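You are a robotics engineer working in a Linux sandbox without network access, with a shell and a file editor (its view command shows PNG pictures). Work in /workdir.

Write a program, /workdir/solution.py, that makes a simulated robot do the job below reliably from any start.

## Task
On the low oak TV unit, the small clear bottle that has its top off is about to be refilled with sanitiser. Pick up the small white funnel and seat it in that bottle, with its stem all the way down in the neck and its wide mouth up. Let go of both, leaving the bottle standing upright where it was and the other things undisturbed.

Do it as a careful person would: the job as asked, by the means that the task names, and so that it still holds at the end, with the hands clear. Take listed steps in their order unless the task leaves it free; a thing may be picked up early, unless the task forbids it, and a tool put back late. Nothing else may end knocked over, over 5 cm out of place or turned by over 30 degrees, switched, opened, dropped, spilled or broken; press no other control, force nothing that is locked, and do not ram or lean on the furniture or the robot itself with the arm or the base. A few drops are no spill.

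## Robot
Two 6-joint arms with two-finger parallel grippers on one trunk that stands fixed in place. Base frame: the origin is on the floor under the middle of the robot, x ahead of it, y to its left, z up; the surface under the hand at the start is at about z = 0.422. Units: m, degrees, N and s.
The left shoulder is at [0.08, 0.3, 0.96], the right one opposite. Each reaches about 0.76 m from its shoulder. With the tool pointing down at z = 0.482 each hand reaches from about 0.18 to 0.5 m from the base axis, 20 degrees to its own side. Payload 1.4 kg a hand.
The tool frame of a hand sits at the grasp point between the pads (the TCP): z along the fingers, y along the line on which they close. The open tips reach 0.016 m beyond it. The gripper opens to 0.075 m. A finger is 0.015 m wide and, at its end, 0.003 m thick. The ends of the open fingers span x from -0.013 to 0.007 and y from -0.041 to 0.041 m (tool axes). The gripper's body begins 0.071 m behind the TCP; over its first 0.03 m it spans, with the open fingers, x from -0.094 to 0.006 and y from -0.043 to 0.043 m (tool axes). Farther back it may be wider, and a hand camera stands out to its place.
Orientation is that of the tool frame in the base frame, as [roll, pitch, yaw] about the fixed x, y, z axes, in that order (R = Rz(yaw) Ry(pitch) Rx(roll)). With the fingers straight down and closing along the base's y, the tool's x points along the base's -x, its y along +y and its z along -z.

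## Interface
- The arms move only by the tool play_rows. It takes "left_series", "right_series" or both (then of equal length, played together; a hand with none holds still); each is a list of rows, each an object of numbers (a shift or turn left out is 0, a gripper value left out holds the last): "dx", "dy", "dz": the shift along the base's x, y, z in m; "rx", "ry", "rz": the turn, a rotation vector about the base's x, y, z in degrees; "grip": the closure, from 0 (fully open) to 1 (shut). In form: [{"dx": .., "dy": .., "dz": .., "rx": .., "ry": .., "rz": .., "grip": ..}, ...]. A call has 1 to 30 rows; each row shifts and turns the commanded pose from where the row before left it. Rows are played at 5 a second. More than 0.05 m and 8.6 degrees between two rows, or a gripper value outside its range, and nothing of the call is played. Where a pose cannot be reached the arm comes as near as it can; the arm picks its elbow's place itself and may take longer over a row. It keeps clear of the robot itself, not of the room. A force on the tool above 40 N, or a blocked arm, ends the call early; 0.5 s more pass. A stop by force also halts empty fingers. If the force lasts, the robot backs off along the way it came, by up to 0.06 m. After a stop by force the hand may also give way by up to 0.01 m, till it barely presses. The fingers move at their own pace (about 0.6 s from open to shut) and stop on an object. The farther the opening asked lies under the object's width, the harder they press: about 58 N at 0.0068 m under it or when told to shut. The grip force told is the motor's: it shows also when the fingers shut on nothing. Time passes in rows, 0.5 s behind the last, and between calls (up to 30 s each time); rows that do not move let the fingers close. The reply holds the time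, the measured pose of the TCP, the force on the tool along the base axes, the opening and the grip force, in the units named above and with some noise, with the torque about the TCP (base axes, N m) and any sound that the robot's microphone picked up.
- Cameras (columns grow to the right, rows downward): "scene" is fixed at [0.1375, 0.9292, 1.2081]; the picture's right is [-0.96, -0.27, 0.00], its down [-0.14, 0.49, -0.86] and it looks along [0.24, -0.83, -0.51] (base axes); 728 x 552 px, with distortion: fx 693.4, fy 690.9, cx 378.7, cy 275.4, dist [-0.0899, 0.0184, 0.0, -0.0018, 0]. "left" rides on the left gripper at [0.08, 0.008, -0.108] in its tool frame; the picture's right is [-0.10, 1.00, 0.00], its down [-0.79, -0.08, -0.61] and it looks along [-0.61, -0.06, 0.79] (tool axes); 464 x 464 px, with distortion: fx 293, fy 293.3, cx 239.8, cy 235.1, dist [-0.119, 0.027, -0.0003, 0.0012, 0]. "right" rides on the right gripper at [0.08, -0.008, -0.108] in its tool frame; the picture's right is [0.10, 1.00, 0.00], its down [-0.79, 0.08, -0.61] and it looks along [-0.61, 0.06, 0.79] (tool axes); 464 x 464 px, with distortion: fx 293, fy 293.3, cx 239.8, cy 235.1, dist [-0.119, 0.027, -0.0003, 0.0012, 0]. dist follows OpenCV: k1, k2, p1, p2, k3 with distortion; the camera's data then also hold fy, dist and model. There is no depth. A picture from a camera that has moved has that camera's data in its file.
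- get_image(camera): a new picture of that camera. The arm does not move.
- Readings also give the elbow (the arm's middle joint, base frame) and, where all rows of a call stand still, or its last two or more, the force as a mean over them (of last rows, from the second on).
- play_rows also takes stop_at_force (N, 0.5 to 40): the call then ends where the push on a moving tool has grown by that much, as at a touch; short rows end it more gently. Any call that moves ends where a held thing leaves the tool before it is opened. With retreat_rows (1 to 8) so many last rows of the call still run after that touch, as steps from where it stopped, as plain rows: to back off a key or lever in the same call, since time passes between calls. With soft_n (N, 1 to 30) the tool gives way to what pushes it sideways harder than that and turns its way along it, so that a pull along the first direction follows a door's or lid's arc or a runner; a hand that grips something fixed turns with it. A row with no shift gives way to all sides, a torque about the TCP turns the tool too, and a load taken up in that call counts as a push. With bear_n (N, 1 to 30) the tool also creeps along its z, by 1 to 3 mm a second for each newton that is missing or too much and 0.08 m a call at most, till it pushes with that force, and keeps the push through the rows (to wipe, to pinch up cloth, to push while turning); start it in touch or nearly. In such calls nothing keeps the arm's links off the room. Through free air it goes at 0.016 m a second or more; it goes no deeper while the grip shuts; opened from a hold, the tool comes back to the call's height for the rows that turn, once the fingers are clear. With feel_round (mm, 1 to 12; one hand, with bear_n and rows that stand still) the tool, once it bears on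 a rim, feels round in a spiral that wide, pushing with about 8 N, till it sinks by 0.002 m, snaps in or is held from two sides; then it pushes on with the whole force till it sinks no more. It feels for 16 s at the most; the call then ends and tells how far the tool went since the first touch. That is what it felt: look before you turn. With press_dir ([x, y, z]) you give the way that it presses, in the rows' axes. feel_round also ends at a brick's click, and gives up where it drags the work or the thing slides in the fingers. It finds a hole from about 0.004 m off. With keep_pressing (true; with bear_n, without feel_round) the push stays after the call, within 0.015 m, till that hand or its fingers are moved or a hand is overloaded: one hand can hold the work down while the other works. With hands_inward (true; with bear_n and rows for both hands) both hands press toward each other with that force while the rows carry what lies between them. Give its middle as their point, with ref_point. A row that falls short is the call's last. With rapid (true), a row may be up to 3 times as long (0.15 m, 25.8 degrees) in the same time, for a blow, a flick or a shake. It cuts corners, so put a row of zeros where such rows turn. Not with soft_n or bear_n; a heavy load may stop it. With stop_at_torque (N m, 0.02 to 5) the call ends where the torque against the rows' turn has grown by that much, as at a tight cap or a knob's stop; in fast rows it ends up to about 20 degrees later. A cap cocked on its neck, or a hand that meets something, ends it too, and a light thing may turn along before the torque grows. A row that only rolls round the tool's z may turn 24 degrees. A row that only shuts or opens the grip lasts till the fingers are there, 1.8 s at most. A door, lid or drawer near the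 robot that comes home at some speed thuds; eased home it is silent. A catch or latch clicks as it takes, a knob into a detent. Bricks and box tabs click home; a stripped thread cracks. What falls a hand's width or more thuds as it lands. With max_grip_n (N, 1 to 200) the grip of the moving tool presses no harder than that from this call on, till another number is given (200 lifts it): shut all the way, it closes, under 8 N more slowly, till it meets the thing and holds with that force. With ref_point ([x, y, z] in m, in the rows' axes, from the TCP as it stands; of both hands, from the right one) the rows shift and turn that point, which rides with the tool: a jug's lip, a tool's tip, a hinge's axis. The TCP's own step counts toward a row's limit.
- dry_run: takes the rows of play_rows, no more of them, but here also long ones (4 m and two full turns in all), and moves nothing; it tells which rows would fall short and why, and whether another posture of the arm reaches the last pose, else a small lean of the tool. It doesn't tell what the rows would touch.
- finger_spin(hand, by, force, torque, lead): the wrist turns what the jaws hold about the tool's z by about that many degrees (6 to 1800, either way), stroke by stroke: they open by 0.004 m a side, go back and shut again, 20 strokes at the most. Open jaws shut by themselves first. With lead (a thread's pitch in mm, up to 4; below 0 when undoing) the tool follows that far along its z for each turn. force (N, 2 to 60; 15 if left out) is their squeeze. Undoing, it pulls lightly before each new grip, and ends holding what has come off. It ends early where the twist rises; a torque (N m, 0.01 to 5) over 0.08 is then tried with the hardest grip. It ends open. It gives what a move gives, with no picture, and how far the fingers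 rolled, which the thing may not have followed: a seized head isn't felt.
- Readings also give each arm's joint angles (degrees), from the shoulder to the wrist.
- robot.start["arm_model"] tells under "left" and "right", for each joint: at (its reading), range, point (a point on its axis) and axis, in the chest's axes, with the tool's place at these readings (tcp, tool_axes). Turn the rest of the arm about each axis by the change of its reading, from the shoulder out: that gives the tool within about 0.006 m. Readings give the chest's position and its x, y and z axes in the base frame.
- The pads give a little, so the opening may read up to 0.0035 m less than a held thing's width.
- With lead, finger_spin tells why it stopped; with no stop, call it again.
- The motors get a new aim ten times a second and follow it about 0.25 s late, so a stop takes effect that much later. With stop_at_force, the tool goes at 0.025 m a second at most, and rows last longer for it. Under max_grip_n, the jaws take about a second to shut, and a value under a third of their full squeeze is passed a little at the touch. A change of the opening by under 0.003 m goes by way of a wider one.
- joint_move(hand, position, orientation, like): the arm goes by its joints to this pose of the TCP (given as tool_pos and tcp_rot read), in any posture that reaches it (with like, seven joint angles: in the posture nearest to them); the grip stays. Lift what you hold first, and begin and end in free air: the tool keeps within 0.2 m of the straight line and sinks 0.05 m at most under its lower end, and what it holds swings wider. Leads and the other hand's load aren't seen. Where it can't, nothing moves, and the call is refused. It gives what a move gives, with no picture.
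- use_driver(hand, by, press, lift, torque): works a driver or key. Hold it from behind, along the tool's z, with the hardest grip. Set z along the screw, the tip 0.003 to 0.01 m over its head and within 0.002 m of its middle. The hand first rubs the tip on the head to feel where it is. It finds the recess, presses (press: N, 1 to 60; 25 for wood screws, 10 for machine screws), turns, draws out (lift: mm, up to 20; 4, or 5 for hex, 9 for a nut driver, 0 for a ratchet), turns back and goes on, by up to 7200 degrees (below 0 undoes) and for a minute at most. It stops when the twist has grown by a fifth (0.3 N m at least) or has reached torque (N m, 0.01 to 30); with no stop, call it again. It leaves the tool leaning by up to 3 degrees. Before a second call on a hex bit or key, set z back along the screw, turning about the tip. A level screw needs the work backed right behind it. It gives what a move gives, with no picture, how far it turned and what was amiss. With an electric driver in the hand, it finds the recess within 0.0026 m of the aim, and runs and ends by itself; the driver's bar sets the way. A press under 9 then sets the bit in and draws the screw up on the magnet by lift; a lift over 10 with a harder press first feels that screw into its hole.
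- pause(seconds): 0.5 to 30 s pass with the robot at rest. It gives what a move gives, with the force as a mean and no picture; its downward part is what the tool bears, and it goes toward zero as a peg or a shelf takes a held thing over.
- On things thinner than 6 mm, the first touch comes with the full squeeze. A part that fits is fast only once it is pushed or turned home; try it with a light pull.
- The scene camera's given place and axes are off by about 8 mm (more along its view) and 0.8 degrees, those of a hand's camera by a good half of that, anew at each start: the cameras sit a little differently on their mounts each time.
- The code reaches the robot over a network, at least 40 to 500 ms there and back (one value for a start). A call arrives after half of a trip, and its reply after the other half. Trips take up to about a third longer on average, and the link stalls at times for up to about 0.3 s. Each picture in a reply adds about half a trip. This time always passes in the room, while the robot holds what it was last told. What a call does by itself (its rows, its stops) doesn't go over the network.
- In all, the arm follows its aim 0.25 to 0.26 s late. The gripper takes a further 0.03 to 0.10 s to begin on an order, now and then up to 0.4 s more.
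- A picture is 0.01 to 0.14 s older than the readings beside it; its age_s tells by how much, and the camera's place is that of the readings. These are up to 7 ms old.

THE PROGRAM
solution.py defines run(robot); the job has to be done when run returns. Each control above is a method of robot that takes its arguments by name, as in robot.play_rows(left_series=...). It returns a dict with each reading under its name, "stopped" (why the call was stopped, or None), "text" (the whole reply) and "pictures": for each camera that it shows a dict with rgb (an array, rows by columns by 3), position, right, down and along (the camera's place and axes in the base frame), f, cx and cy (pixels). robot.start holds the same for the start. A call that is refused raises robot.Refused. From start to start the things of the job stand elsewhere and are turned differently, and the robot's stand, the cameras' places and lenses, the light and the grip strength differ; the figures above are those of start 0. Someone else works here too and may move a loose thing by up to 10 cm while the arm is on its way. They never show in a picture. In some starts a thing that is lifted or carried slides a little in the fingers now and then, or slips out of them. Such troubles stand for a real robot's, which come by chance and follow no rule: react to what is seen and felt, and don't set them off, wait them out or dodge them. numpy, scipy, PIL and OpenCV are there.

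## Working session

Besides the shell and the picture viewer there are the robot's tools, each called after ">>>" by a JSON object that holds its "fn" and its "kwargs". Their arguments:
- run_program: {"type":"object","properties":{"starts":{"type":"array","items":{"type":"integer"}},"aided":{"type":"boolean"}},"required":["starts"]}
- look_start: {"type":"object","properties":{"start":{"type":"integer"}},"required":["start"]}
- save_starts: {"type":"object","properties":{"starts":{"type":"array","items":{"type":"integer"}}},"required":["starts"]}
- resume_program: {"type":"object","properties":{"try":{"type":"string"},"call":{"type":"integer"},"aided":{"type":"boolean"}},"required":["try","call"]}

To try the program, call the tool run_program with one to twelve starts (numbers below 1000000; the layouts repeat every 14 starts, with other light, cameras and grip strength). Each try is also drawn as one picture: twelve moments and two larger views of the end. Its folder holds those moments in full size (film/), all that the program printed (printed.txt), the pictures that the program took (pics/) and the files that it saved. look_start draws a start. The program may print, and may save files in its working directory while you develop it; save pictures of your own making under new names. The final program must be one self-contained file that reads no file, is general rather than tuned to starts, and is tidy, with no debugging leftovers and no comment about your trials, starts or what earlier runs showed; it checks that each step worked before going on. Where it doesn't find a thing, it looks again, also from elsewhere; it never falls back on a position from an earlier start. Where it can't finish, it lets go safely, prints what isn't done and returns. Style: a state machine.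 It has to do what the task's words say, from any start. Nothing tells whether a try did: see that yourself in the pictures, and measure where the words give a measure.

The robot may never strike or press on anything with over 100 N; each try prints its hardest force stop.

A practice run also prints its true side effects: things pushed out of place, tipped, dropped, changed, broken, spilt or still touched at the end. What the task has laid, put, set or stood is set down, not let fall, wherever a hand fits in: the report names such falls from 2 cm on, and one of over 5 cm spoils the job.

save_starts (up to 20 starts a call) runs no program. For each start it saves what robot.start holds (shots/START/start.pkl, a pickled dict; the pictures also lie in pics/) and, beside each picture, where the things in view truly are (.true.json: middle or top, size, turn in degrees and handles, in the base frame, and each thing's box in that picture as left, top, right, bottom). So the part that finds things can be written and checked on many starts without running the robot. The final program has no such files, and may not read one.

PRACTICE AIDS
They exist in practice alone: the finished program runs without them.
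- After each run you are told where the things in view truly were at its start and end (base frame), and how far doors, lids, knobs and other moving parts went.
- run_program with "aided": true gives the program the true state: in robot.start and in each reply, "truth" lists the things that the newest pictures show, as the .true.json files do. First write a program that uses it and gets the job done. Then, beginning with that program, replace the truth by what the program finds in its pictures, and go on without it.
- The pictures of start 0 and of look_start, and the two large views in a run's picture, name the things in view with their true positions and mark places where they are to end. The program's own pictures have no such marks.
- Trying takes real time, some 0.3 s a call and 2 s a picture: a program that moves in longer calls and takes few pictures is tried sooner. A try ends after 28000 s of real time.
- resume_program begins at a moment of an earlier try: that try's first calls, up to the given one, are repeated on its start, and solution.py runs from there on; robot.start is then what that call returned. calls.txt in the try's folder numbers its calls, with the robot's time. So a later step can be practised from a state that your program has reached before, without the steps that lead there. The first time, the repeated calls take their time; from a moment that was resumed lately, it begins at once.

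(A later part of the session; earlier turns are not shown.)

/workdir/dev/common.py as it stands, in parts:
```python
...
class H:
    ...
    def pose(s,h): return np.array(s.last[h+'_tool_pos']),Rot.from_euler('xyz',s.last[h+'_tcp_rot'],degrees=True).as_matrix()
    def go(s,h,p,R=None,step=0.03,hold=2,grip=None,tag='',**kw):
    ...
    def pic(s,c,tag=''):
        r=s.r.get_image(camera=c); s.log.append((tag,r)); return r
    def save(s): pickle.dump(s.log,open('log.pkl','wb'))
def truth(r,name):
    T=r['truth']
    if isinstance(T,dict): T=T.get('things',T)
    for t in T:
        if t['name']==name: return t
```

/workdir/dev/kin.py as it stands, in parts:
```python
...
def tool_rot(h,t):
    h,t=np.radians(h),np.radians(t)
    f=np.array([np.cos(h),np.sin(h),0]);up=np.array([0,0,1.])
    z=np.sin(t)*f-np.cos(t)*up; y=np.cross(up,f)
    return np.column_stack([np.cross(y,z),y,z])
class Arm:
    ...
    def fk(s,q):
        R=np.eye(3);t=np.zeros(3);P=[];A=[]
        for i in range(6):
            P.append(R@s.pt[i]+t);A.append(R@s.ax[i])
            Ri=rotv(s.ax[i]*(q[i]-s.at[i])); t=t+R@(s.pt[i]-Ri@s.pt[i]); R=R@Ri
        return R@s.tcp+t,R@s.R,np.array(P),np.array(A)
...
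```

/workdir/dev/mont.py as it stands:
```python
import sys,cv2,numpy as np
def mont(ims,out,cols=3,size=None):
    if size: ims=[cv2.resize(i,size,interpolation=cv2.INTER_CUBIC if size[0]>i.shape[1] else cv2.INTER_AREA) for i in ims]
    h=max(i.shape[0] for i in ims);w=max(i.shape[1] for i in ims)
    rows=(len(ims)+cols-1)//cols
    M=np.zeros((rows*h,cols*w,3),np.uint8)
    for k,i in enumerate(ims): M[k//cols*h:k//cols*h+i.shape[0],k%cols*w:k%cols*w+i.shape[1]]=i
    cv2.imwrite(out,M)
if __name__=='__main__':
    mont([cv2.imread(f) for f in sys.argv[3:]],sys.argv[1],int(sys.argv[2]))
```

View /tmp/a.png

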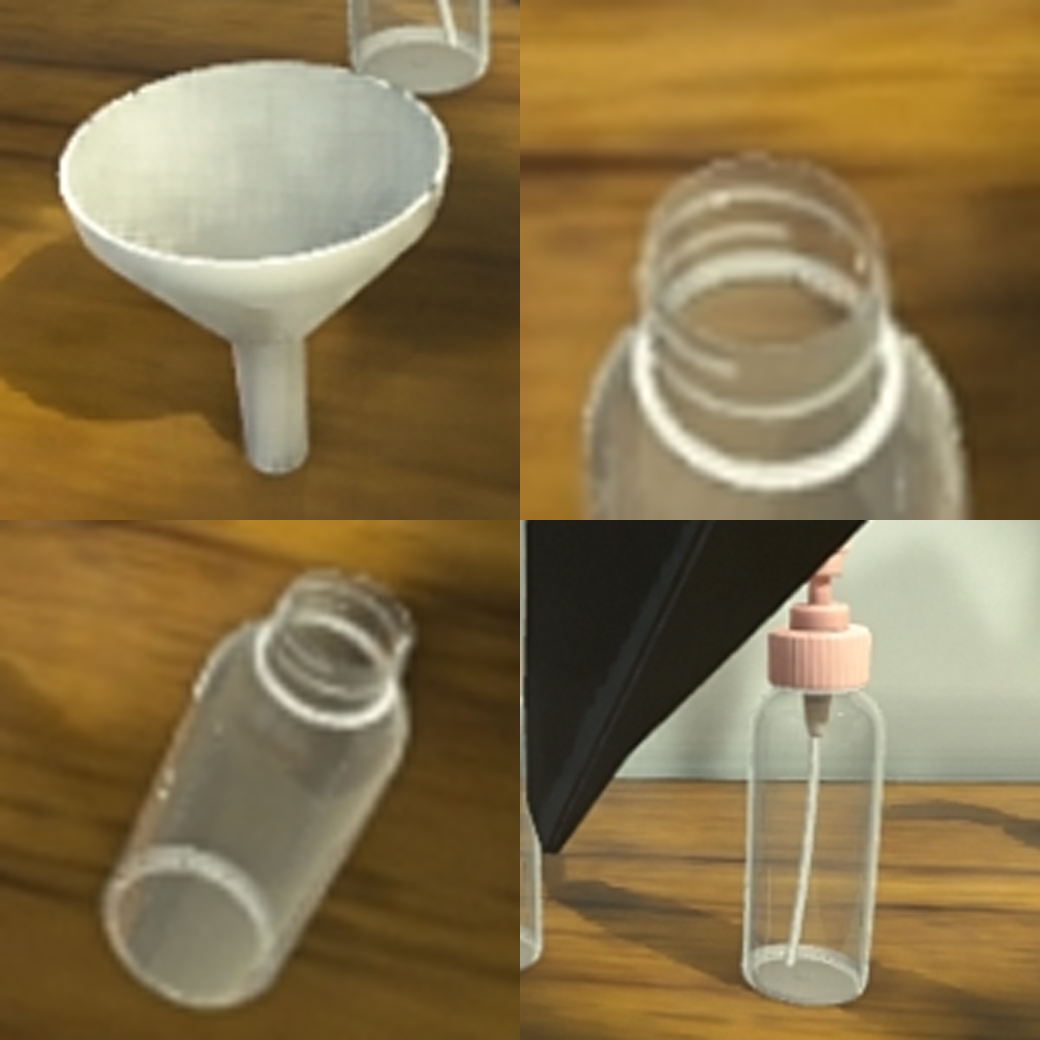

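```bash
cd /workdir; cat > /tmp/j.py <<'E'
import sys;sys.path.insert(0,'/workdir/dev')
from kin import *
import pickle,json
np.set_printoptions(precision=2,suppress=True,linewidth=200,sign=' ')
L=pickle.load(open('runs/002_start0/log.pkl','rb'))
a=Arm(L[0][1],'left')
F=np.array([.536,.137,.469]);hd=np.degrees(np.arctan2(F[1]-0.3,F[0]-0.06))
R=tool_rot(hd,40)
def ik(p,R,q):
    for i in range(8):
        pp,RR,P,A=a.fk(q)
        e=np.r_[p-pp,Rot.from_matrix(R@RR.T).as_rotvec()]
        q=q+np.linalg.solve(np.vstack([np.cross(A,pp-P).T,A.T]),e)
    return q
for t,r in L:
    if 'left_tool_pos' not in r: continue
    if t.startswith('f'): p=F+[0,0,float(t[1:])]
    elif t.startswith('ax'): p=p.copy();p[int(t[2])]+=int(t[4:])*.001
    else: continue
    qm=np.radians(np.array(r['left_joint angles'])[[0,1,3,4,5,6]])
    pm=np.array(r['left_tool_pos']);Rm=Rot.from_euler('xyz',r['left_tcp_rot'],degrees=True).as_matrix()
    qc=ik(p,R,qm);q2=ik(pm,Rm,qm)
    print(f'{t:7s}',np.degrees(qc),np.degrees(q2-qc),(a.fk(qm)[0]-pm)*1000)
E
python3 /tmp/j.py
```

```text
f0.12   [ 18.92  74.74  93.75 -28.5   90.01   0.01] [-0.21 -0.87  0.3   1.17 -0.01 -0.01] [ 0.14  0.04 -0.11]
f0.06   [ 18.92  87.07  83.66 -30.73  90.01   0.01] [-0.1  -0.8  -0.02  1.12  0.07  0.08] [ 0.11  0.26 -0.16]
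f0.035  [ 18.92  92.49  78.27 -30.75  90.01   0.01] [-0.02 -0.74 -0.    0.95  0.12  0.14] [ 0.28  0.84 -0.26]
ax0 1   [ 18.88  92.57  77.94 -30.52  89.99  -0.02] [-0.02 -0.44 -0.43  0.77  0.12  0.14] [-0.08  0.61 -0.44]
ax0 1   [ 18.84  92.67  77.61 -30.28  89.96  -0.05] [-0.02 -0.54 -0.03  0.37  0.12  0.14] [-0.28  0.31 -0.54]
ax0 1   [ 18.8   92.76  77.28 -30.04  89.93  -0.09] [-0.07 -0.58 -0.14  0.32  0.09  0.1 ] [-0.27  0.3  -0.26]
ax0 1   [ 18.75  92.85  76.94 -29.8   89.9   -0.12] [ 0.03 -0.65  0.13 -0.08  0.15  0.18] [ 0.27 -0.13  0.14]
ax0 2   [ 18.67  93.04  76.27 -29.31  89.85  -0.18] [ 0.06 -0.64  0.28 -0.34  0.17  0.2 ] [ 0.24  0.12  0.08]
ax0 -1  [ 18.71  92.94  76.61 -29.56  89.88  -0.15] [ 0.01 -0.54 -0.06 -0.1   0.14  0.17] [ 0.24  0.12  0.08]
ax0 -1  [ 18.75  92.85  76.94 -29.8   89.9   -0.12] [-0.01 -0.47 -0.34  0.1   0.13  0.15] [ 0.44  0.22  0.08]
ax0 -1  [ 18.8   92.76  77.28 -30.04  89.93  -0.09] [-0.02 -0.31 -0.53  0.44  0.12  0.14] [-0.07 -0.08  0.19]
ax0 -1  [ 18.84  92.67  77.61 -30.28  89.96  -0.05] [-0.08 -0.28 -0.41  0.59  0.08  0.09] [-0.11 -0.14 -0.08]
ax0 -2  [ 18.92  92.49  78.27 -30.75  90.01   0.01] [-0.09 -0.09 -0.16  0.55  0.07  0.09] [-0.23  0.46 -0.22]
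ax1 1   [ 18.8   92.45  78.38 -30.84  89.93  -0.08] [-0.03 -0.08 -0.26  0.63  0.11  0.13] [-0.43 -0.04 -0.32]
ax1 1   [ 18.67  92.42  78.49 -30.92  89.85  -0.18] [ 0.01 -0.03 -0.27  0.6   0.2   0.24] [-0.4  -0.18 -0.19]
ax1 1   [ 18.55  92.4   78.6  -31.    89.77  -0.28] [ 0.05 -0.05 -0.32  0.76  0.23  0.27] [-0.3   0.08 -0.36]
ax1 1   [ 18.42  92.37  78.71 -31.07  89.69  -0.38] [ 0.12  0.02 -0.49  0.87  0.34  0.4 ] [-0.32  0.41 -0.26]
ax1 2   [ 18.16  92.31  78.92 -31.23  89.52  -0.57] [ 0.16  0.03 -0.21  0.67  0.36  0.43] [ 0.25  0.16 -0.19]
ax1 -1  [ 18.29  92.34  78.81 -31.15  89.61  -0.47] [ 0.06  0.01 -0.12  0.61  0.3   0.35] [-0.02 -0.46 -0.19]
ax1 -1  [ 18.42  92.37  78.71 -31.07  89.69  -0.38] [ 0.01  0.05 -0.14  0.59  0.2   0.24] [-0.02  0.24  0.01]
ax1 -1  [ 18.55  92.4   78.6  -31.    89.77  -0.28] [-0.02  0.02 -0.09  0.58  0.18  0.22] [-0.21  0.48 -0.09]
ax1 -1  [ 18.67  92.42  78.49 -30.92  89.85  -0.18] [-0.06 -0.04  0.06  0.48  0.09  0.11] [-0.18  0.36 -0.19]
ax1 -2  [ 18.92  92.49  78.27 -30.75  90.01   0.01] [-0.09 -0.1   0.23  0.37 -0.06 -0.07] [-0.37  0.53 -0.29]
ax2 1   [ 18.92  92.26  78.5  -30.76  90.01   0.01] [-0.1   0.14  0.06  0.2   0.    0.  ] [-0.47  0.33 -0.29]
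ax2 1   [ 18.92  92.04  78.73 -30.77  90.01   0.01] [-0.09  0.32 -0.14  0.23 -0.06 -0.07] [-0.47  0.53 -0.49]
ax2 1   [ 18.92  91.82  78.96 -30.78  90.01   0.01] [-0.12  0.54 -0.15  0.21 -0.07 -0.09] [ 0.31  0.07  0.4 ]
ax2 1   [ 18.92  91.6   79.18 -30.79  90.01   0.01] [-0.12  0.68 -0.04  0.36 -0.07 -0.09] [-0.24  0.28 -0.2 ]
ax2 2   [ 18.92  91.16  79.63 -30.8   90.01   0.01] [-0.09  0.84 -0.22  0.28  0.01  0.01] [-0.59  0.46 -0.32]
ax2 -1  [ 18.92  91.38  79.41 -30.8   90.01   0.01] [-0.08  0.62  0.07  0.21 -0.05 -0.06] [-0.29  0.56 -0.22]
ax2 -1  [ 18.92  91.6   79.18 -30.79  90.01   0.01] [-0.08  0.41  0.27  0.22  0.01  0.02] [-0.39  0.46 -0.22]
ax2 -1  [ 18.92  91.82  78.96 -30.78  90.01   0.01] [-0.13  0.16  0.3   0.24 -0.02 -0.02] [-0.61  0.16 -0.37]
ax2 -1  [ 18.92  92.04  78.73 -30.77  90.01   0.01] [-0.13 -0.07  0.52  0.25 -0.02 -0.02] [ 0.02 -0.09 -0.1 ]
ax2 -2  [ 18.92  92.49  78.27 -30.75  90.01   0.01] [-0.11 -0.46  0.13  0.33 -0.07 -0.08] [ 0.53  0.18  0.35]
```

```bash
cd /workdir; cat > dev/vis.py <<'E'
import cv2
import numpy as np
from scipy.spatial.transform import Rotation

UP = np.array([0.0, 0.0, 1.0])
def unit(v):
    return v / np.maximum(np.linalg.norm(v, axis=-1, keepdims=True), 1e-12)
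def turn(v):
    return Rotation.from_rotvec(v).as_matrix()
def frame_along(axis):
    helper = np.eye(3)[np.argmin(np.abs(axis))]
    x = unit(helper - axis * (helper @ axis))
    return np.column_stack([x, np.cross(axis, x), axis])

class View:
    def __init__(self, picture):
        self.rgb = np.asarray(picture["rgb"])
        self.pos = np.array(picture["position"], float)
        u, _, vt = np.linalg.svd(np.column_stack([picture[k] for k in ("right", "down", "along")]))
        self.axes = u @ vt
        self.focal = np.array([picture["f"], picture.get("fy", picture["f"])])
        self.centre = np.array([picture["cx"], picture["cy"]])
        self.dist = np.array(picture.get("dist", np.zeros(5)), float)
        img = self.rgb.astype(np.float32)
        r, g, b = cv2.split(cv2.GaussianBlur(img, (0, 0), 1.2))
        self.wood = (r > 1.15 * g) & (b < 0.55 * r) & (g > 0.95*b) & (r > 12)
        share = np.median(b[self.wood] / r[self.wood]) if self.wood.sum() > 500 else 0.2
        self.pale = img[..., 2] - np.float32(share) * img[..., 0]
        self.grey = img.mean(axis=2)
    def project(self, points):
        q = (points - self.pos) @ self.axes
        xy = q[..., :2] / np.maximum(q[..., 2:], 1e-3)
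        xy = np.clip(xy, -3, 3)
        x, y = xy[..., 0], xy[..., 1]
        r2 = x * x + y * y
        k1, k2, p1, p2, k3 = self.dist
        gain = 1 + r2 * (k1 + r2 * (k2 + r2 * k3))
        u = x * gain + 2 * p1 * x * y + p2 * (r2 + 2 * x * x)
        v = y * gain + p1 * (r2 + 2 * y * y) + 2 * p2 * x * y
        return np.stack([u, v], -1) * self.focal + self.centre
    def rays(self, pixels):
        k = np.array([[self.focal[0], 0, self.centre[0]], [0, self.focal[1], self.centre[1]], [0, 0, 1]])
        xy = cv2.undistortPoints(np.asarray(pixels, float).reshape(-1, 1, 2), k, self.dist).reshape(-1, 2)
        return unit(np.column_stack([xy, np.ones(len(xy))]) @ self.axes.T)
    def on_level(self, pixels, z):
        d = self.rays(pixels)
        return self.pos + d * ((z - self.pos[2]) / np.minimum(d[:, 2], -1e-3))[:, None]

def sample(img, uv):
    flat = uv.reshape(-1, 2).astype(np.float32)
    n = len(flat); w = 1024
    pad = np.zeros((-(-n // w) * w, 2), np.float32); pad[:n] = flat
    out = cv2.remap(img, pad.reshape(-1, w, 2), None, cv2.INTER_LINEAR, borderMode=cv2.BORDER_REPLICATE)
    return out.reshape((-1,) + img.shape[2:])[:n].reshape(uv.shape[:-1] + img.shape[2:])

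class Shape:
    def __init__(self, profile, rings=()):
        self.profile = np.array(profile, float) / 1000
        self.rings = [np.array(r, float) / 1000 for r in rings]
    def hides(self, eye, points, margin=0.0):
        t = np.linspace(-0.06, 0.06, 121) 
        q = points[:, None] + unit(points - eye)[:, None] * t[:, None]
        r = np.interp(q[..., 2], self.profile[:, 1], self.profile[:, 0], left=-1, right=-1)
        return (np.hypot(q[..., 0], q[..., 1]) < r + margin).any(1)
    def outline(self, eye, step):
        """points, outward directions (square to the line of sight), part index"""
        p = np.vstack([[0, self.profile[0, 1]], self.profile, [0, self.profile[-1, 1]]])
        d = np.diff(p, axis=0)
        normal = unit(np.column_stack([d[:, 1], -d[:, 0]]))
        rho, side = np.hypot(eye[0], eye[1]), np.arctan2(eye[1], eye[0])
        facing = lambda n, r, z, c: n[0] * (rho * c - r) + n[1] * (eye[2] - z)
        rows = []
        for i in range(1, len(p) - 1):
            r, z = p[i]
            n = max(8, int(2 * np.pi * r / step)); a = (np.arange(n) + .5) * 2 * np.pi / n
            keep = facing(normal[i - 1], r, z, np.cos(a)) * facing(normal[i], r, z, np.cos(a)) < 0
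            mid = unit(normal[i - 1] + normal[i])
            rows += [(r, z, x, 0, 0, *mid, i - 1) for x in a[keep]]
            if i < len(p) - 2:
                n = max(1, int(round(np.linalg.norm(d[i]) / step)))
                for f in (np.arange(n) + .5) / n:
                    r, z = p[i] + f * d[i]
                    c = (r - normal[i, 1] * (eye[2] - z) / normal[i, 0]) / max(rho, 1e-6)
                    if abs(c) < 1:
                        rows += [(r, z, s * np.arccos(c), *d[i], *normal[i], i - 1 + f) for s in (1, -1)]
        r, z, a, dr, dz, nr, nz, part = np.array(rows).T
        radial = np.column_stack([np.cos(a + side), np.sin(a + side), 0 * a])
        points = radial * r[:, None] + UP * z[:, None]
        along = np.where((dz == 0)[:, None], np.cross(UP, radial), radial * dr[:, None] + UP * dz[:, None])
        out = unit(np.cross(along, points - eye))
        out *= np.sign(np.sum(out * (radial * nr[:, None] + UP * nz[:, None]), 1))[:, None]
        keep = ~self.hides(eye, points + 0.0004 * out)
        return points[keep], out[keep], part[keep]
    def ring(self, eye, step, k):
        r, z = self.rings[k]
        n = max(12, int(2 * np.pi * r / step)); a = (np.arange(n) + .5) * 2 * np.pi / n
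        radial = np.column_stack([np.cos(a), np.sin(a), 0 * a])
        points = radial * r + UP * z
        out = unit(np.cross(np.cross(UP, radial), points - eye))
        out *= np.sign(np.sum(out * radial, 1))[:, None]
        return points, out, radial @ unit(eye * [1, 1, 0])

FUNNEL = Shape([(3.6, -47), (4.3, -26), (22, -4), (23, 0)], [(22.5, 0)])
BOTTLE = Shape([(14, -91), (15.5, -88), (15.5, -24), (14, -18), (10, -14.5), (9.5, -14), (9.5, 0)], [(10.3, -14), (14.5, -88)])

def features(shape, view, pos, axis, step):
    R = frame_along(axis); eye = (view.pos - pos) @ R
    P, N, part = shape.outline(eye, step)
    return P @ R.T + pos, N @ R.T, part

def draw(view, shape, pos, axis, half=None, size=500, img=None):
    R = frame_along(axis); eye = (view.pos - pos) @ R
    P = shape.outline(eye, .002)[0]
    c = view.project(pos + axis * shape.profile[:, 1][[0, -1]].mean())
    uv = view.project(P @ R.T + pos)
    half = half or np.abs(uv - c).max() * 1.25
    k = size / 2 / half
    M = np.array([[k, 0, size / 2 - k * c[0]], [0, k, size / 2 - k * c[1]]])
    im = cv2.warpAffine((view.rgb if img is None else img)[..., ::-1].copy(), M, (size, size), flags=cv2.INTER_CUBIC)
    def dots(uv, col):
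        for u in (uv - c) * k + size / 2: cv2.circle(im, tuple(int(x * 16) for x in u), 20, col, -1, cv2.LINE_AA, 4)
    dots(uv, (0, 255, 0))
    for j in range(len(shape.rings)): dots(view.project(shape.ring(eye, .003, j)[0] @ R.T + pos), (0, 0, 255))
    return im

def fit(shape, view, pos, axis, tilt_sd=np.radians(5), reach=(8, 6, 4, 3, 2, 2), step=0.0015):
    axis0 = axis
    for rng in reach:
        P, N, part = features(shape, view, pos, axis, step)
        uv = view.project(P); n = (view.project(P + 1e-4 * N) - uv) / 1e-4
        scale = np.linalg.norm(n, axis=1); n = unit(n)
        off = np.arange(-rng - 1, rng + 1.01, 0.5)
        prof = sample(cv2.GaussianBlur(view.pale, (0, 0), 0.7), uv[:, None] + n[:, None] * off[:, None])
        g = prof[:, :-2] - prof[:, 2:]; o = off[1:-1]
        k = np.clip(np.argmax(g * np.exp(-.5 * (o / rng) ** 2), 1), 1, len(o) - 2); i = np.arange(len(k))
        a, b, c = g[i, k - 1], g[i, k], g[i, k + 1]
        res = o[k] + np.clip(0.25 * (a - c) / np.minimum(a - 2 * b + c, -1e-6), -.5, .5)
        h, w = view.pale.shape
        wt = np.clip(b / (np.median(b) + 1e-6), 0, 1) * (uv.min(1) > 2) * (uv[:, 0] < w - 3) * (uv[:, 1] < h - 3)
        B = frame_along(axis)[:, :2]
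        J = np.column_stack([N, np.cross(P - pos, N) @ B]) * scale[:, None]
        prior = np.r_[0, 0, 0, np.cross(axis, axis0) @ B]; pw = np.r_[[1 / .05] * 3, [1 / tilt_sd] * 2] ** 2
        x = np.zeros(5)
        for it in range(5):
            e = res - J @ x; ww = wt / (1 + (e / (0.25 * rng * (1 if it else 3))) ** 2)
            x = np.linalg.solve(J.T @ (J * ww[:, None]) + np.diag(pw), J.T @ (ww * res) + pw * prior)
        pos = pos + x[:3]; axis = turn(B @ x[3:]) @ axis
    return pos, axis, (res - J @ x) / scale, part, ww

def search(shape, view, pos, axis, span=0.03, grid=0.002):
    P, N, part = features(shape, view, pos, axis, 0.003)
    g = np.arange(-span, span + 1e-9, grid)
    D = np.stack(np.meshgrid(g, g, [0]), -1).reshape(-1, 3)
    img = cv2.GaussianBlur(view.pale, (0, 0), 1.0)
    Q = P[None] + D[:, None]
    m = max(0.0015, 1.5 * np.linalg.norm(pos - view.pos) / view.focal[0])
    s = np.tanh((sample(img, view.project(Q - m * N)) - sample(img, view.project(Q + m * N))) / 20).mean(1)
    return pos + D[np.argmax(s)], s.max()
E
cat > /tmp/t.py <<'E'
import sys;sys.path.insert(0,'/workdir/dev')
from vis import *
from mont import mont
import pickle,json
np.set_printoptions(precision=1,suppress=True,linewidth=200,sign=' ')
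L=pickle.load(open('runs/002_start0/log.pkl','rb'))
F=np.array([.536,.137,.469]);ims=[]
for t,r in L:
    if 'left' in r.get('pictures',{}) and len(ims)<5:
        v=View(r['pictures']['left'])
        p,s=search(FUNNEL,v,F,UP)
        p,a,res,part,w=fit(FUNNEL,v,p,UP)
        print(s,(p-F)*1000,np.degrees(a[:2]),np.median(abs(res))*1000)
        ims.append(draw(v,FUNNEL,p,a,size=450))
mont(ims[2:],'/tmp/a.png',3)
for s in range(14):
    d=pickle.load(open(f'shots/{s}/start.pkl','rb'))
    T={t['name']:t for t in json.load(open(f'shots/{s}/pics/000_scene.true.json'))['things']}
    o=f'{s:2d}'
    for c in('scene','left','right'):
        v=View(d['pictures'][c])
        for nm,sh,z in(('small funnel',FUNNEL,.469),('small white-topped spray bottle',BOTTLE,.513)):
            F=np.r_[T[nm]['centre'][:2],z]
            p,sc=search(sh,v,F,UP,0.05)
            o+=f' {str((p-F)[:2]*1000):13s} {sc:.2f}'
        o+=' |'
    print(o)
E
python3 /tmp/t.py
```

```text
0.999189 [-10.7   0.4  21.6] [-1.4  2.4] 0.1562181594248991
0.99790615 [-10.9  -5.9   9.2] [-0.3  2. ] 0.09325707420045341
0.5293422 [-6.  -5.5  4.2] [ 0.3  1.6] 0.09418017908724456
0.9978995 [-5.5 -4.   1.1] [-0.6  2. ] 0.08670328660382015
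0.9826213 [-5.8 -3.2 -0.1] [-0.7  2.1] 0.10371758769723075
 0 [ -8. -12.]   0.99 [ -4. -22.]   0.96 | [-2. -8.]     1.00 [  2. -10.]   0.99 | [ 30.  28.]   0.95 [ 24.  22.]   0.92 |
 1 [18. -8.]     0.99 [ 20. -10.]   0.98 | [-14.  -4.]   0.98 [-20.  -2.]   1.00 | [ 4. -6.]     0.75 [ 2.  0.]     0.96 |
 2 [ 8. -4.]     0.89 [ 14. -12.]   0.51 | [-14.   6.]   1.00 [-18.  28.]   0.79 | [ -4. -10.]   0.88 [-24. -14.]   0.97 |
 3 [  0.  16.]   0.99 [  2.  12.]   0.97 | [-30.  -8.]   0.97 [-22.  -6.]   0.96 | [-2. -6.]     1.00 [ -6. -12.]   0.92 |
 4 [  2.  10.]   0.99 [  8.  14.]   0.97 | [ 28. -22.]   0.99 [ 16. -16.]   0.97 | [  8.  10.]   0.98 [ 2.  6.]     0.96 |
 5 [ -6. -10.]   0.84 [ -4. -10.]   0.95 | [  6.  18.]   0.95 [-2. 18.]     0.85 | [ 2.  6.]     0.65 [ 0.  2.]     0.72 |
 6 [ 8. -4.]     0.93 [10. -8.]     0.96 | [-10.   6.]   0.97 [-16.  12.]   0.99 | [-10. -14.]   0.86 [-4. -8.]     0.97 |
 7 [  0.  12.]   1.00 [-2. 16.]     0.97 | [ -2. -28.]   1.00 [ -8. -32.]   0.97 | [ 24. -16.]   0.98 [ 14. -12.]   0.97 |
 8 [  6.  18.]   0.79 [  6.  16.]   0.98 | [ 18. -12.]   0.94 [-12.  38.]   0.72 | [ 4.  4.]     0.86 [ 6.  2.]     0.97 |
 9 [ -2. -20.]   0.99 [  0. -24.]   0.95 | [-8.  4.]     1.00 [ 0.  0.]     0.98 | [-50. -46.]   0.30 [-6. -8.]     0.98 |
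10 [  0.  26.]   0.99 [  0.  28.]   0.96 | [-8. -4.]     1.00 [-30.  12.]   0.69 | [ -6. -12.]   0.99 [ 0. -8.]     0.98 |
11 [ 4.  6.]     0.97 [ 2.  8.]     0.97 | [-14.   8.]   0.98 [ -6. -50.]   0.34 | [ -6. -20.]   0.65 [-16. -22.]   0.97 |
12 [  4.  16.]   0.96 [  4.  16.]   0.98 | [-14. -10.]   0.97 [-16.  -8.]   0.96 | [-18.  -4.]   0.74 [-18.  -2.]   0.84 |
13 [-8. -8.]     0.97 [-50.  50.]   0.82 | [ 20. -26.]   1.00 [-22.  36.]   0.91 | [ 18.   0.]   0.99 [14. -6.]     0.98 |
```

View /tmp/a.png

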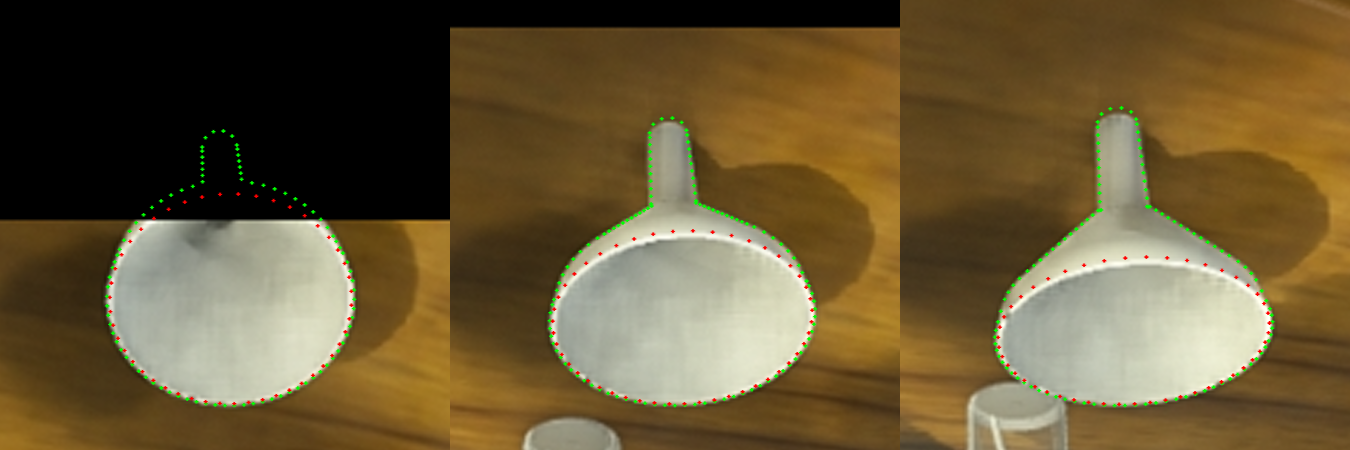

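```bash
cd /workdir; cat > /tmp/t.py <<'E'
import sys;sys.path.insert(0,'/workdir/dev')
from vis import *
from mont import mont
import pickle,json
ims=[]
for s,h in((3,'left'),(9,'left')):
    d=pickle.load(open(f'shots/{s}/start.pkl','rb'))
    v=View(d['pictures']['scene'])
    p=np.array(d[h+'_tool_pos']);R=Rotation.from_euler('xyz',d[h+'_tcp_rot'],degrees=True).as_matrix()
    # rectify on the plane y=-0.0375 (tool) ; tool y = base y
    for yy in (0.0375,):
        xs=np.linspace(.12,-.13,700);zs=np.linspace(-.22,.03,700)
        X,Z=np.meshgrid(xs,zs);P=np.stack([X,0*X+yy,Z],-1)@R.T+p
        im=sample((255*(v.rgb/255.)**.55).astype(np.uint8),v.project(P))[...,::-1].copy()
        for x in np.arange(-.12,.121,.02):
            u=int((.12-x)/.25*700);cv2.line(im,(u,0),(u,700),(0,255,0) if abs(x)<1e-6 else (0,120,0),1);cv2.putText(im,f'{x*1000:.0f}',(u,695),0,.4,(0,255,255))
        for z in np.arange(-.22,.03,.02):
            u=int((z+.22)/.25*700);cv2.line(im,(0,u),(700,u),(0,255,0) if abs(z)<1e-6 else (0,120,0),1);cv2.putText(im,f'{z*1000:.0f}',(0,u),0,.4,(0,255,255))
        ims.append(im)
    print((v.pos-p)@R)
mont(ims,'/tmp/a.png',2)
ims=[]
for s in(0,1,2,3):
  d=pickle.load(open(f'shots/{s}/start.pkl','rb'))
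  for h in('left','right'):
    v=View(d['pictures'][h])
    p=np.array(d[h+'_tool_pos']);R=Rotation.from_euler('xyz',d[h+'_tcp_rot'],degrees=True).as_matrix()
    im=cv2.resize((255*(v.rgb/255.)**.6).astype(np.uint8)[150:290,125:355,::-1],None,fx=3,fy=3,interpolation=cv2.INTER_CUBIC)
    for q in [(x,y,z) for x,z in((0,0),(.007,.016),(-.008,.016)) for y in(-.0375,.0375)]:
        u=(v.project(np.array(q)@R.T+p)-[125,150])*3+1
        cv2.circle(im,tuple(map(int,u)),3,(0,255,0) if q[2]==0 else (0,0,255),-1)
    ims.append(im)
mont(ims[:4],'/tmp/b.png',2)
E
python3 /tmp/t.py
```

```text
[-0.04518291  0.44130741 -0.26695745]
[ 0.37157592  0.30388276 -0.15883115]
```

View /tmp/a.png

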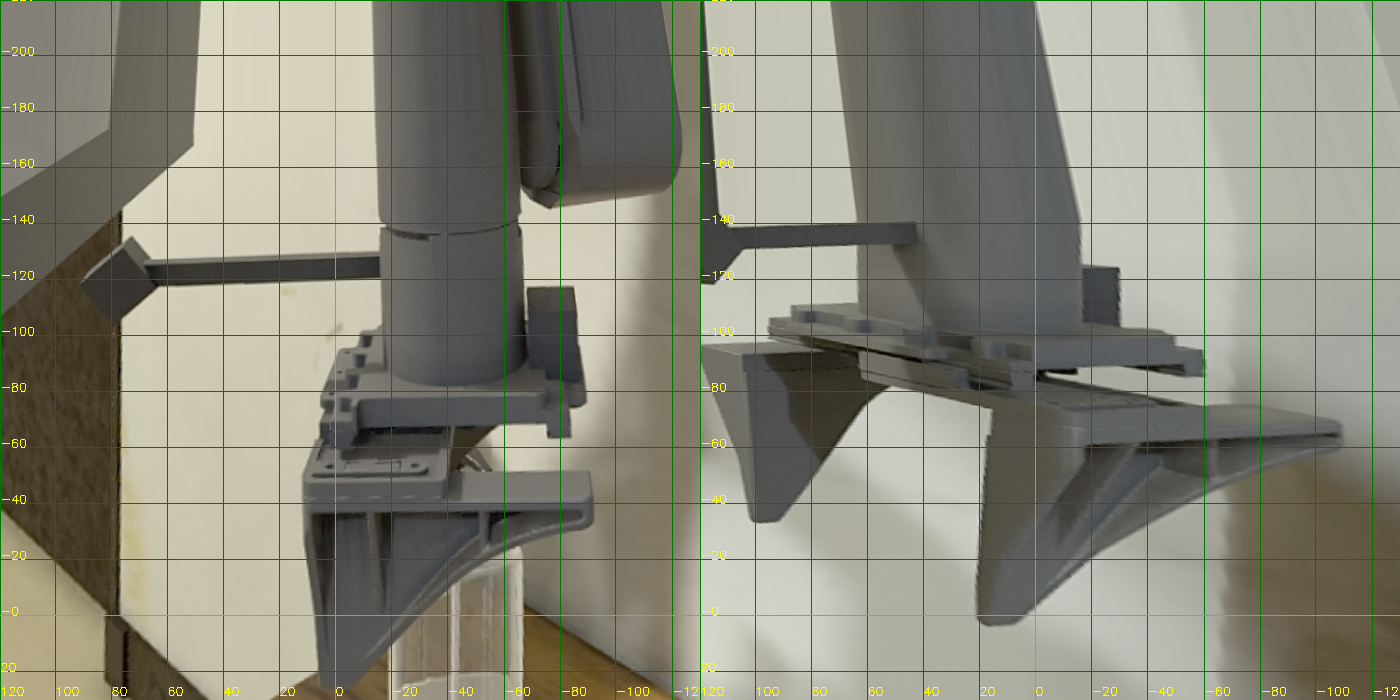

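View /tmp/b.png

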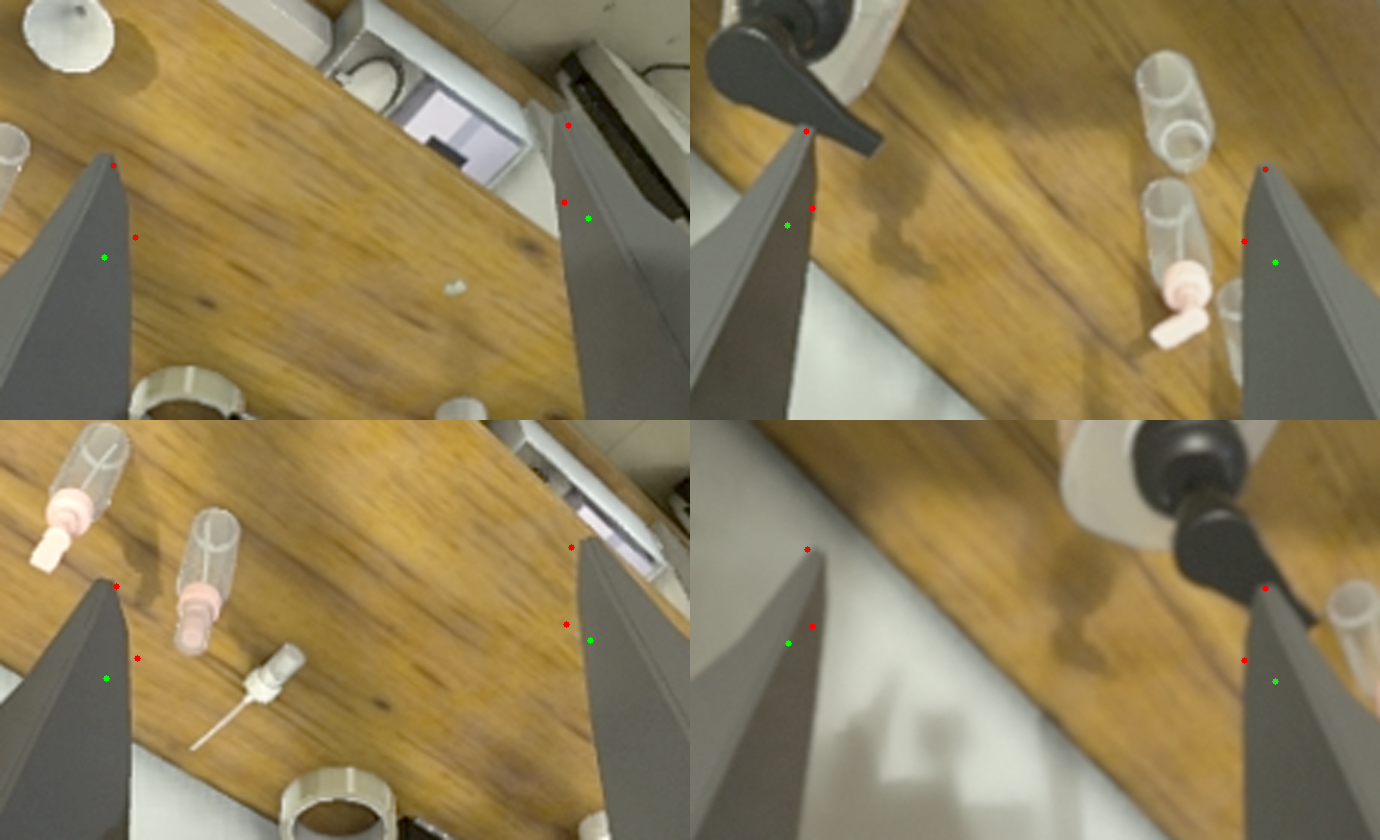

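```bash
cd /workdir; cat dev/vis.py dev/common.py <(sed -n '/^class Arm/,$p' dev/kin.py) - > solution.py <<'E'
def run(robot):
    h=H(robot); a=Arm(robot.start,'left')
    F=np.array(truth(robot.start,'small funnel')['centre']);F[2]=0.469
    B=np.array(truth(robot.start,'small white-topped spray bottle')['centre']);B[2]=0.513
    h.go('right',[0.27,-0.26,0.80],tool_rot(20,0),tag='park')
    hd=np.degrees(np.arctan2(F[1]-0.3,F[0]-0.06))
    R=tool_rot(hd,40)
    h.go('left',F+[0,0,.17],R)
    h.go('left',F+[0,0,.06],R)
    def ik(p,R,q):
        for i in range(8):
            pp,RR,P,A=a.fk(q)
            q=q+np.linalg.solve(np.vstack([np.cross(A,pp-P).T,A.T]),np.r_[p-pp,Rot.from_matrix(R@RR.T).as_rotvec()])
        return q
    q0=ik(*h.cmd['left'],np.radians(np.array(h.last['left_joint angles'])[[0,1,3,4,5,6]]))
    def play(qs,hold=2):
        rows=[]
        for q in qs:
            p,Rq=a.fk(q)[:2];p0,R0=h.cmd['left']
            rows.append(dict(zip(('dx','dy','dz','rx','ry','rz'),map(float,np.r_[p-p0,Rot.from_matrix(Rq@R0.T).as_rotvec(degrees=True)]))))
            h.cmd['left']=(p,Rq)
        h.last=robot.play_rows(left_series=rows+[{'dx':0.}]*hold)
        return ik(*h.pose('left'),qs[-1])
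    rng=np.random.default_rng(0);D=[]
    q=q0.copy()
    band=np.radians([.1,.8,.55,.8,.3,.4])
    for mode in('slow','fast','dither'):
      for k in range(16):
        qn=q0+rng.uniform(-1,1,6)*np.radians([.5,1.5,1.5,1.8,1,1])
        if mode=='slow': qs=[q+(qn-q)*f for f in np.linspace(0,1,6)[1:]]
        elif mode=='fast': qs=[qn]
        else:
            qs=[qn+band*s*(-1)**j for j,s in enumerate(np.linspace(1.7,.7,6)) for _ in range(2)]+[qn]
        m=play(qs);q=qn
        D.append((mode,qn,m))
    pickle.dump(D,open('fr.pkl','wb'))
    h.go('left',F+[0,0,.06],R)
    G=np.array([-.004,0,.004])
    def settle(p,R,n=5):
        for i in range(n):
            pm,Rm=h.pose('left')
            if np.linalg.norm(pm-p)<.001: break
            h.go('left',h.cmd['left'][0]+(p-pm),None,step=.01,tag='settle')
    pos=F
    for d in(.035,.015,0,0):
        v=View(h.pic('left')['pictures']['left'])
        if d>.03: pos,sc=search(FUNNEL,v,pos,UP)
        pos,ax,res,part,w=fit(FUNNEL,v,pos,UP)
        pm,Rm=h.pose('left');print('in tool',(pos-pm)@Rm*1000,np.degrees(ax[:2]))
        settle(pos-Rm@G+[0,0,d],Rm)
    h.pic('left');h.pic('scene')
    h.last=robot.play_rows(left_series=[{'grip':1.0}]*10,max_grip_n=6);print(h.last['left_finger_gap'],h.last['left_grip_force'])
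    h.log.append(('shut',h.last))
    def state():
        r=h.pic('left');v=View(r['pictures']['left']);pm,Rm=h.pose('left')
        pos,ax,res,part,w=fit(FUNNEL,v,pm+Rm@G,UP);print('held',(pos-pm)@Rm*1000,np.degrees(ax[:2]),truth(r,'small funnel'))
    state()
    h.go('left',h.cmd['left'][0]+[0,0,.03],step=.01,tag='lift');state()
    h.go('left',h.cmd['left'][0]+[0,0,.12],step=.02,tag='lift');state();h.pic('scene')
    hd=np.degrees(np.arctan2(B[1]-0.3,B[0]-0.06));R=tool_rot(hd,40)
    for d in(0.11,0.085,0.065):
        h.go('left',B+[0,0,d],R,step=.02,tag=f'b{d}'); state();h.pic('scene')
    h.save()
E
```

```text
(no output)
```

>>> {"fn": "run_program", "kwargs": {"starts": [0], "aided": true}}

```text
start 0: the program crashed; ended at 57 s after 36 calls; force stops 0; side effects: none; picture: runs/003_start0/film.png
truly, at the start (base frame, m): small funnel middle [0.536, 0.137, 0.445], turned -7.0 degrees; small white-topped spray bottle middle [0.486, -0.017, 0.467], turned -60.0 degrees; large black pump head middle [0.409, -0.158, 0.654], slid to -0.0 (shut 0.0, open 0.014); large black pump top middle [0.405, -0.163, 0.531], turned 165.0 degrees; large black-topped pump bottle middle [0.405, -0.163, 0.52], turned 165.0 degrees; small pink pump middle [0.565, -0.005, 0.533], slid to -0.0 (shut 0.0, open 0.006); pink pump top middle [0.561, -0.001, 0.474], turned -41.0 degrees; small pink-topped lotion bottle middle [0.561, -0.001, 0.467], turned -41.0 degrees; pink spray button middle [0.623, 0.057, 0.533], slid to -0.0 (shut 0.0, open 0.005); clear spray cover middle [0.623, 0.057, 0.529], turned -35.0 degrees; pink spray top middle [0.623, 0.057, 0.475], turned -35.0 degrees; small pink-topped spray bottle middle [0.623, 0.057, 0.467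], turned -35.0 degrees
truly, at the end (base frame, m): small funnel middle [0.536, 0.137, 0.445], turned -7.0 degrees; small white-topped spray bottle middle [0.486, -0.017, 0.467], turned -60.0 degrees; clear spray cover middle [0.623, 0.057, 0.529], turned -35.0 degrees; pink spray button middle [0.623, 0.057, 0.533], slid to -0.0 (shut 0.0, open 0.005); pink spray top middle [0.623, 0.057, 0.475], turned -35.0 degrees; small pink-topped spray bottle middle [0.623, 0.057, 0.467], turned -35.0 degrees; pink pump top middle [0.561, -0.001, 0.474], turned -41.0 degrees; small pink pump middle [0.565, -0.005, 0.533], slid to -0.0 (shut 0.0, open 0.006); small pink-topped lotion bottle middle [0.561, -0.001, 0.467], turned -41.0 degrees; white spray button middle [0.725, 0.092, 0.432], slid to -0.0 (shut 0.0, open 0.005); clear spray cover middle [0.728, 0.089, 0.432], turned -135.0 degrees; large black pump head middle [0.409, -0.158, 0.654], slid to -0.0 (shut 0.0, open 0.014); white spray top middle [0.766, 0.05, 0.436], turned -135.0 degrees; large black pump top middle [0.405, -0.163, 0.531], turned 165.0 degrees; large black-topped pump bottle middle [0.405, -0.163, 0.52], turned 165.0 degrees; crumpled tape scrap middle [0.785, 0.341, 0.424], turned -85.0 degrees
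truly, parts that move: large black pump head slides from 0 (shut) to 14 (open) mm: -0 at the start, -0 to -0 on the way, -0 at the end; small pink pump slides from 0 (shut) to 6 (open) mm: -0 at the start, -0 to -0 on the way, -0 at the end; pink spray button slides from 0 (shut) to 5 (open) mm: -0 at the start, -0 to -0 on the way, -0 at the end; white spray button slides from 0 (shut) to 5 (open) mm: -0 at the start, -0 to -0 on the way, -0 at the end
park t 2.6 err [ 0.7 -0.6 -1.1] [-0.2642  0.4361 -0.1996] F [2.6, 0.8, -0.4] gap 0.075 0.0 None []
 t 5.3 err [-1.7  0.   2.6] [-0.195   0.3825  0.2468] F [-2.3, 1.7, 2.7] gap 0.0749 0.0 None []
 t 7.2 err [ 0.5 -0.6  3.8] [-0.1856  0.1686  0.1105] F [-3.0, 1.1, 4.2] gap 0.0749 0.1 None []
Traceback (most recent call last):
  File "solution.py", line 250, in run
    m=play(qs);q=qn
  File "solution.py", line 238, in play
    h.last=robot.play_rows(left_series=rows+[{'dx':0.}]*hold)
           ~~~~~~~~~~~~~~~^^^^^^^^^^^^^^^^^^^^^^^^^^^^^^^^^^^
Refused: row 3 steps farther than a row can; nothing moved
```

```bash
cd /workdir; sed -i 's/band=np.radians(\[.1,.8,.55,.8,.3,.4\])/band=np.radians([.1,.8,-.55,-.8,.3,.4])/' solution.py
```

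```text
(no output)
```

>>> {"fn": "run_program", "kwargs": {"starts": [0], "aided": true}}

```text
start 0: the program ran to its end; ended at 153 s after 92 calls; force stops 0; side effects: funnel is still touched; picture: runs/004_start0/film.png
truly, at the start (base frame, m): small funnel middle [0.536, 0.137, 0.445], turned -7.0 degrees; small white-topped spray bottle middle [0.486, -0.017, 0.467], turned -60.0 degrees; large black pump head middle [0.409, -0.158, 0.654], slid to -0.0 (shut 0.0, open 0.014); large black pump top middle [0.405, -0.163, 0.531], turned 165.0 degrees; large black-topped pump bottle middle [0.405, -0.163, 0.52], turned 165.0 degrees; small pink pump middle [0.565, -0.005, 0.533], slid to -0.0 (shut 0.0, open 0.006); pink pump top middle [0.561, -0.001, 0.474], turned -41.0 degrees; small pink-topped lotion bottle middle [0.561, -0.001, 0.467], turned -41.0 degrees; pink spray button middle [0.623, 0.057, 0.533], slid to -0.0 (shut 0.0, open 0.005); clear spray cover middle [0.623, 0.057, 0.529], turned -35.0 degrees; pink spray top middle [0.623, 0.057, 0.475], turned -35.0 degrees; small pink-topped spray bottle middle [0.623, 0.057, 0.467], turned -35.0 degrees
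truly, at the end (base frame, m): small funnel middle [0.499, -0.019, 0.557], turned -27.0 degrees; small white-topped spray bottle middle [0.486, -0.017, 0.467], turned -60.0 degrees; small pink pump middle [0.565, -0.005, 0.533], slid to -0.0 (shut 0.0, open 0.006); pink pump top middle [0.561, -0.001, 0.474], turned -41.0 degrees; small pink-topped lotion bottle middle [0.561, -0.001, 0.467], turned -41.0 degrees; pink spray button middle [0.623, 0.057, 0.533], slid to -0.0 (shut 0.0, open 0.005); clear spray cover middle [0.623, 0.057, 0.529], turned -35.0 degrees; pink spray top middle [0.623, 0.057, 0.475], turned -35.0 degrees; large black pump top middle [0.405, -0.163, 0.531], turned 165.0 degrees; large black pump head middle [0.409, -0.158, 0.654], slid to -0.0 (shut 0.0, open 0.014); large black-topped pump bottle middle [0.405, -0.163, 0.52], turned 165.0 degrees; small pink-topped spray bottle middle [0.623, 0.057, 0.467], turned -35.0 degrees; white spray button middle [0.725, 0.092, 0.432], slid to -0.0 (shut 0.0, open 0.005); clear spray cover middle [0.728, 0.089, 0.432], turned -135.0 degrees; white spray top middle [0.766, 0.05, 0.436], turned -135.0 degrees; clear tape roll middle [0.885, 0.118, 0.435], turned -135.0 degrees
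truly, parts that move: large black pump head slides from 0 (shut) to 14 (open) mm: -0 at the start, -0 to -0 on the way, -0 at the end; small pink pump slides from 0 (shut) to 6 (open) mm: -0 at the start, -0 to -0 on the way, -0 at the end; pink spray button slides from 0 (shut) to 5 (open) mm: -0 at the start, -0 to -0 on the way, -0 at the end; white spray button slides from 0 (shut) to 5 (open) mm: -0 at the start, -0 to -0 on the way, -0 at the end
3.0773] [ 0.0457 -0.3336 -0.4679] F [0.4, -0.1, -0.2] gap 0.0749 0.1 None []
settle t 132.1 err [1.094  0.5872 1.8314] [ 0.0457 -0.3336 -0.4679] F [0.0, 0.4, -0.2] gap 0.0749 0.1 None []
in tool [-4.9874  1.2413  4.3362] [-1.3966  2.5579]
settle t 133.3 err [-0.2329  0.0391  1.4459] [ 0.046  -0.3335 -0.3679] F [-1.7, 0.8, 2.6] gap 0.0749 0.1 None []
settle t 134.5 err [-1.4599  0.2909  1.0604] [ 0.0789 -0.2391 -0.3681] F [-2.2, 0.9, 1.9] gap 0.0749 0.1 None []
settle t 135.7 err [ 0.1131 -0.3573  1.8749] [ 0.046  -0.3335 -0.3679] F [-1.5, 0.4, 1.9] gap 0.0749 0.1 None []
settle t 136.8 err [ 1.5861 -1.1055  2.6894] [ 0.046  -0.3335 -0.3679] F [0.6, -0.5, 0.0] gap 0.0749 0.2 None []
settle t 138.0 err [ 2.1591 -1.7537  2.9038] [ 0.046  -0.3335 -0.3679] F [1.2, -0.2, -0.6] gap 0.0749 0.0 None []
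0.0463 6.9
held [-8.5055  0.3376  7.89  ] [2.0399 3.071 ] {'name': 'small funnel', 'centre': [0.535, 0.135, 0.446], 'size': [0.048, 0.046, 0.047], 'yaw': -8.0, 'tilt': 1, 'foot_top_z': [0.422, 0.469]}
lift t 144.6 err [-6.2409  2.2463 -5.9962] [ 0.2273  0.6621 -0.0969] F [1.0, 0.0, -3.4] gap 0.0461 4.9 None []
held [-8.2515  1.7688  7.0586] [0.6636 5.5478] {'name': 'small funnel', 'centre': [0.529, 0.138, 0.466], 'size': [0.048, 0.046, 0.047], 'yaw': -10.0, 'tilt': 2, 'foot_top_z': [0.442, 0.49]}
lift t 146.9 err [-1.6409  1.7463 -4.7962] [ 0.     -0.     -0.0969] F [1.7, -1.5, -4.0] gap 0.0461 5.5 None []
held [-10.8708  -1.6245   9.2172] [2.7304 0.4681] {'name': 'small funnel', 'centre': [0.533, 0.136, 0.588], 'size': [0.048, 0.046, 0.047], 'yaw': -10.0, 'tilt': 2, 'foot_top_z': [0.563, 0.612]}
b0.11 t 149.8 err [3.9 0.4 6.3] [-0.6569 -0.6338  0.3243] F [-2.0, 2.6, 2.4] gap 0.0461 4.5 None []
held [-10.3838  -1.0559   6.884 ] [-1.1883 -0.153 ] {'name': 'small funnel', 'centre': [0.503, -0.021, 0.606], 'size': [0.048, 0.046, 0.047], 'yaw': -27.0, 'tilt': 3, 'foot_top_z': [0.581, 0.631]}
b0.085 t 151.4 err [0.5 2.4 3.4] [-0.0047  0.252   0.3258] F [-2.1, 1.5, 3.3] gap 0.0461 5.3 None []
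held [-9.9199 -0.6234  6.7162] [0.5756 0.3421] {'name': 'small funnel', 'centre': [0.5, -0.018, 0.578], 'size': [0.048, 0.046, 0.047], 'yaw': -27.0, 'tilt': 2, 'foot_top_z': [0.554, 0.603]}
b0.065 t 152.7 err [-0.2  1.6  2.5] [-0.0045  0.252   0.2258] F [-2.6, 2.6, 2.8] gap 0.0461 5.3 None []
held [-11.2408  -0.5578   7.8422] [0.9762 0.2882] {'name': 'small funnel', 'centre': [0.499, -0.019, 0.557], 'size': [0.048, 0.046, 0.047], 'yaw': -27.0, 'tilt': 2, 'foot_top_z': [0.533, 0.582]}
```

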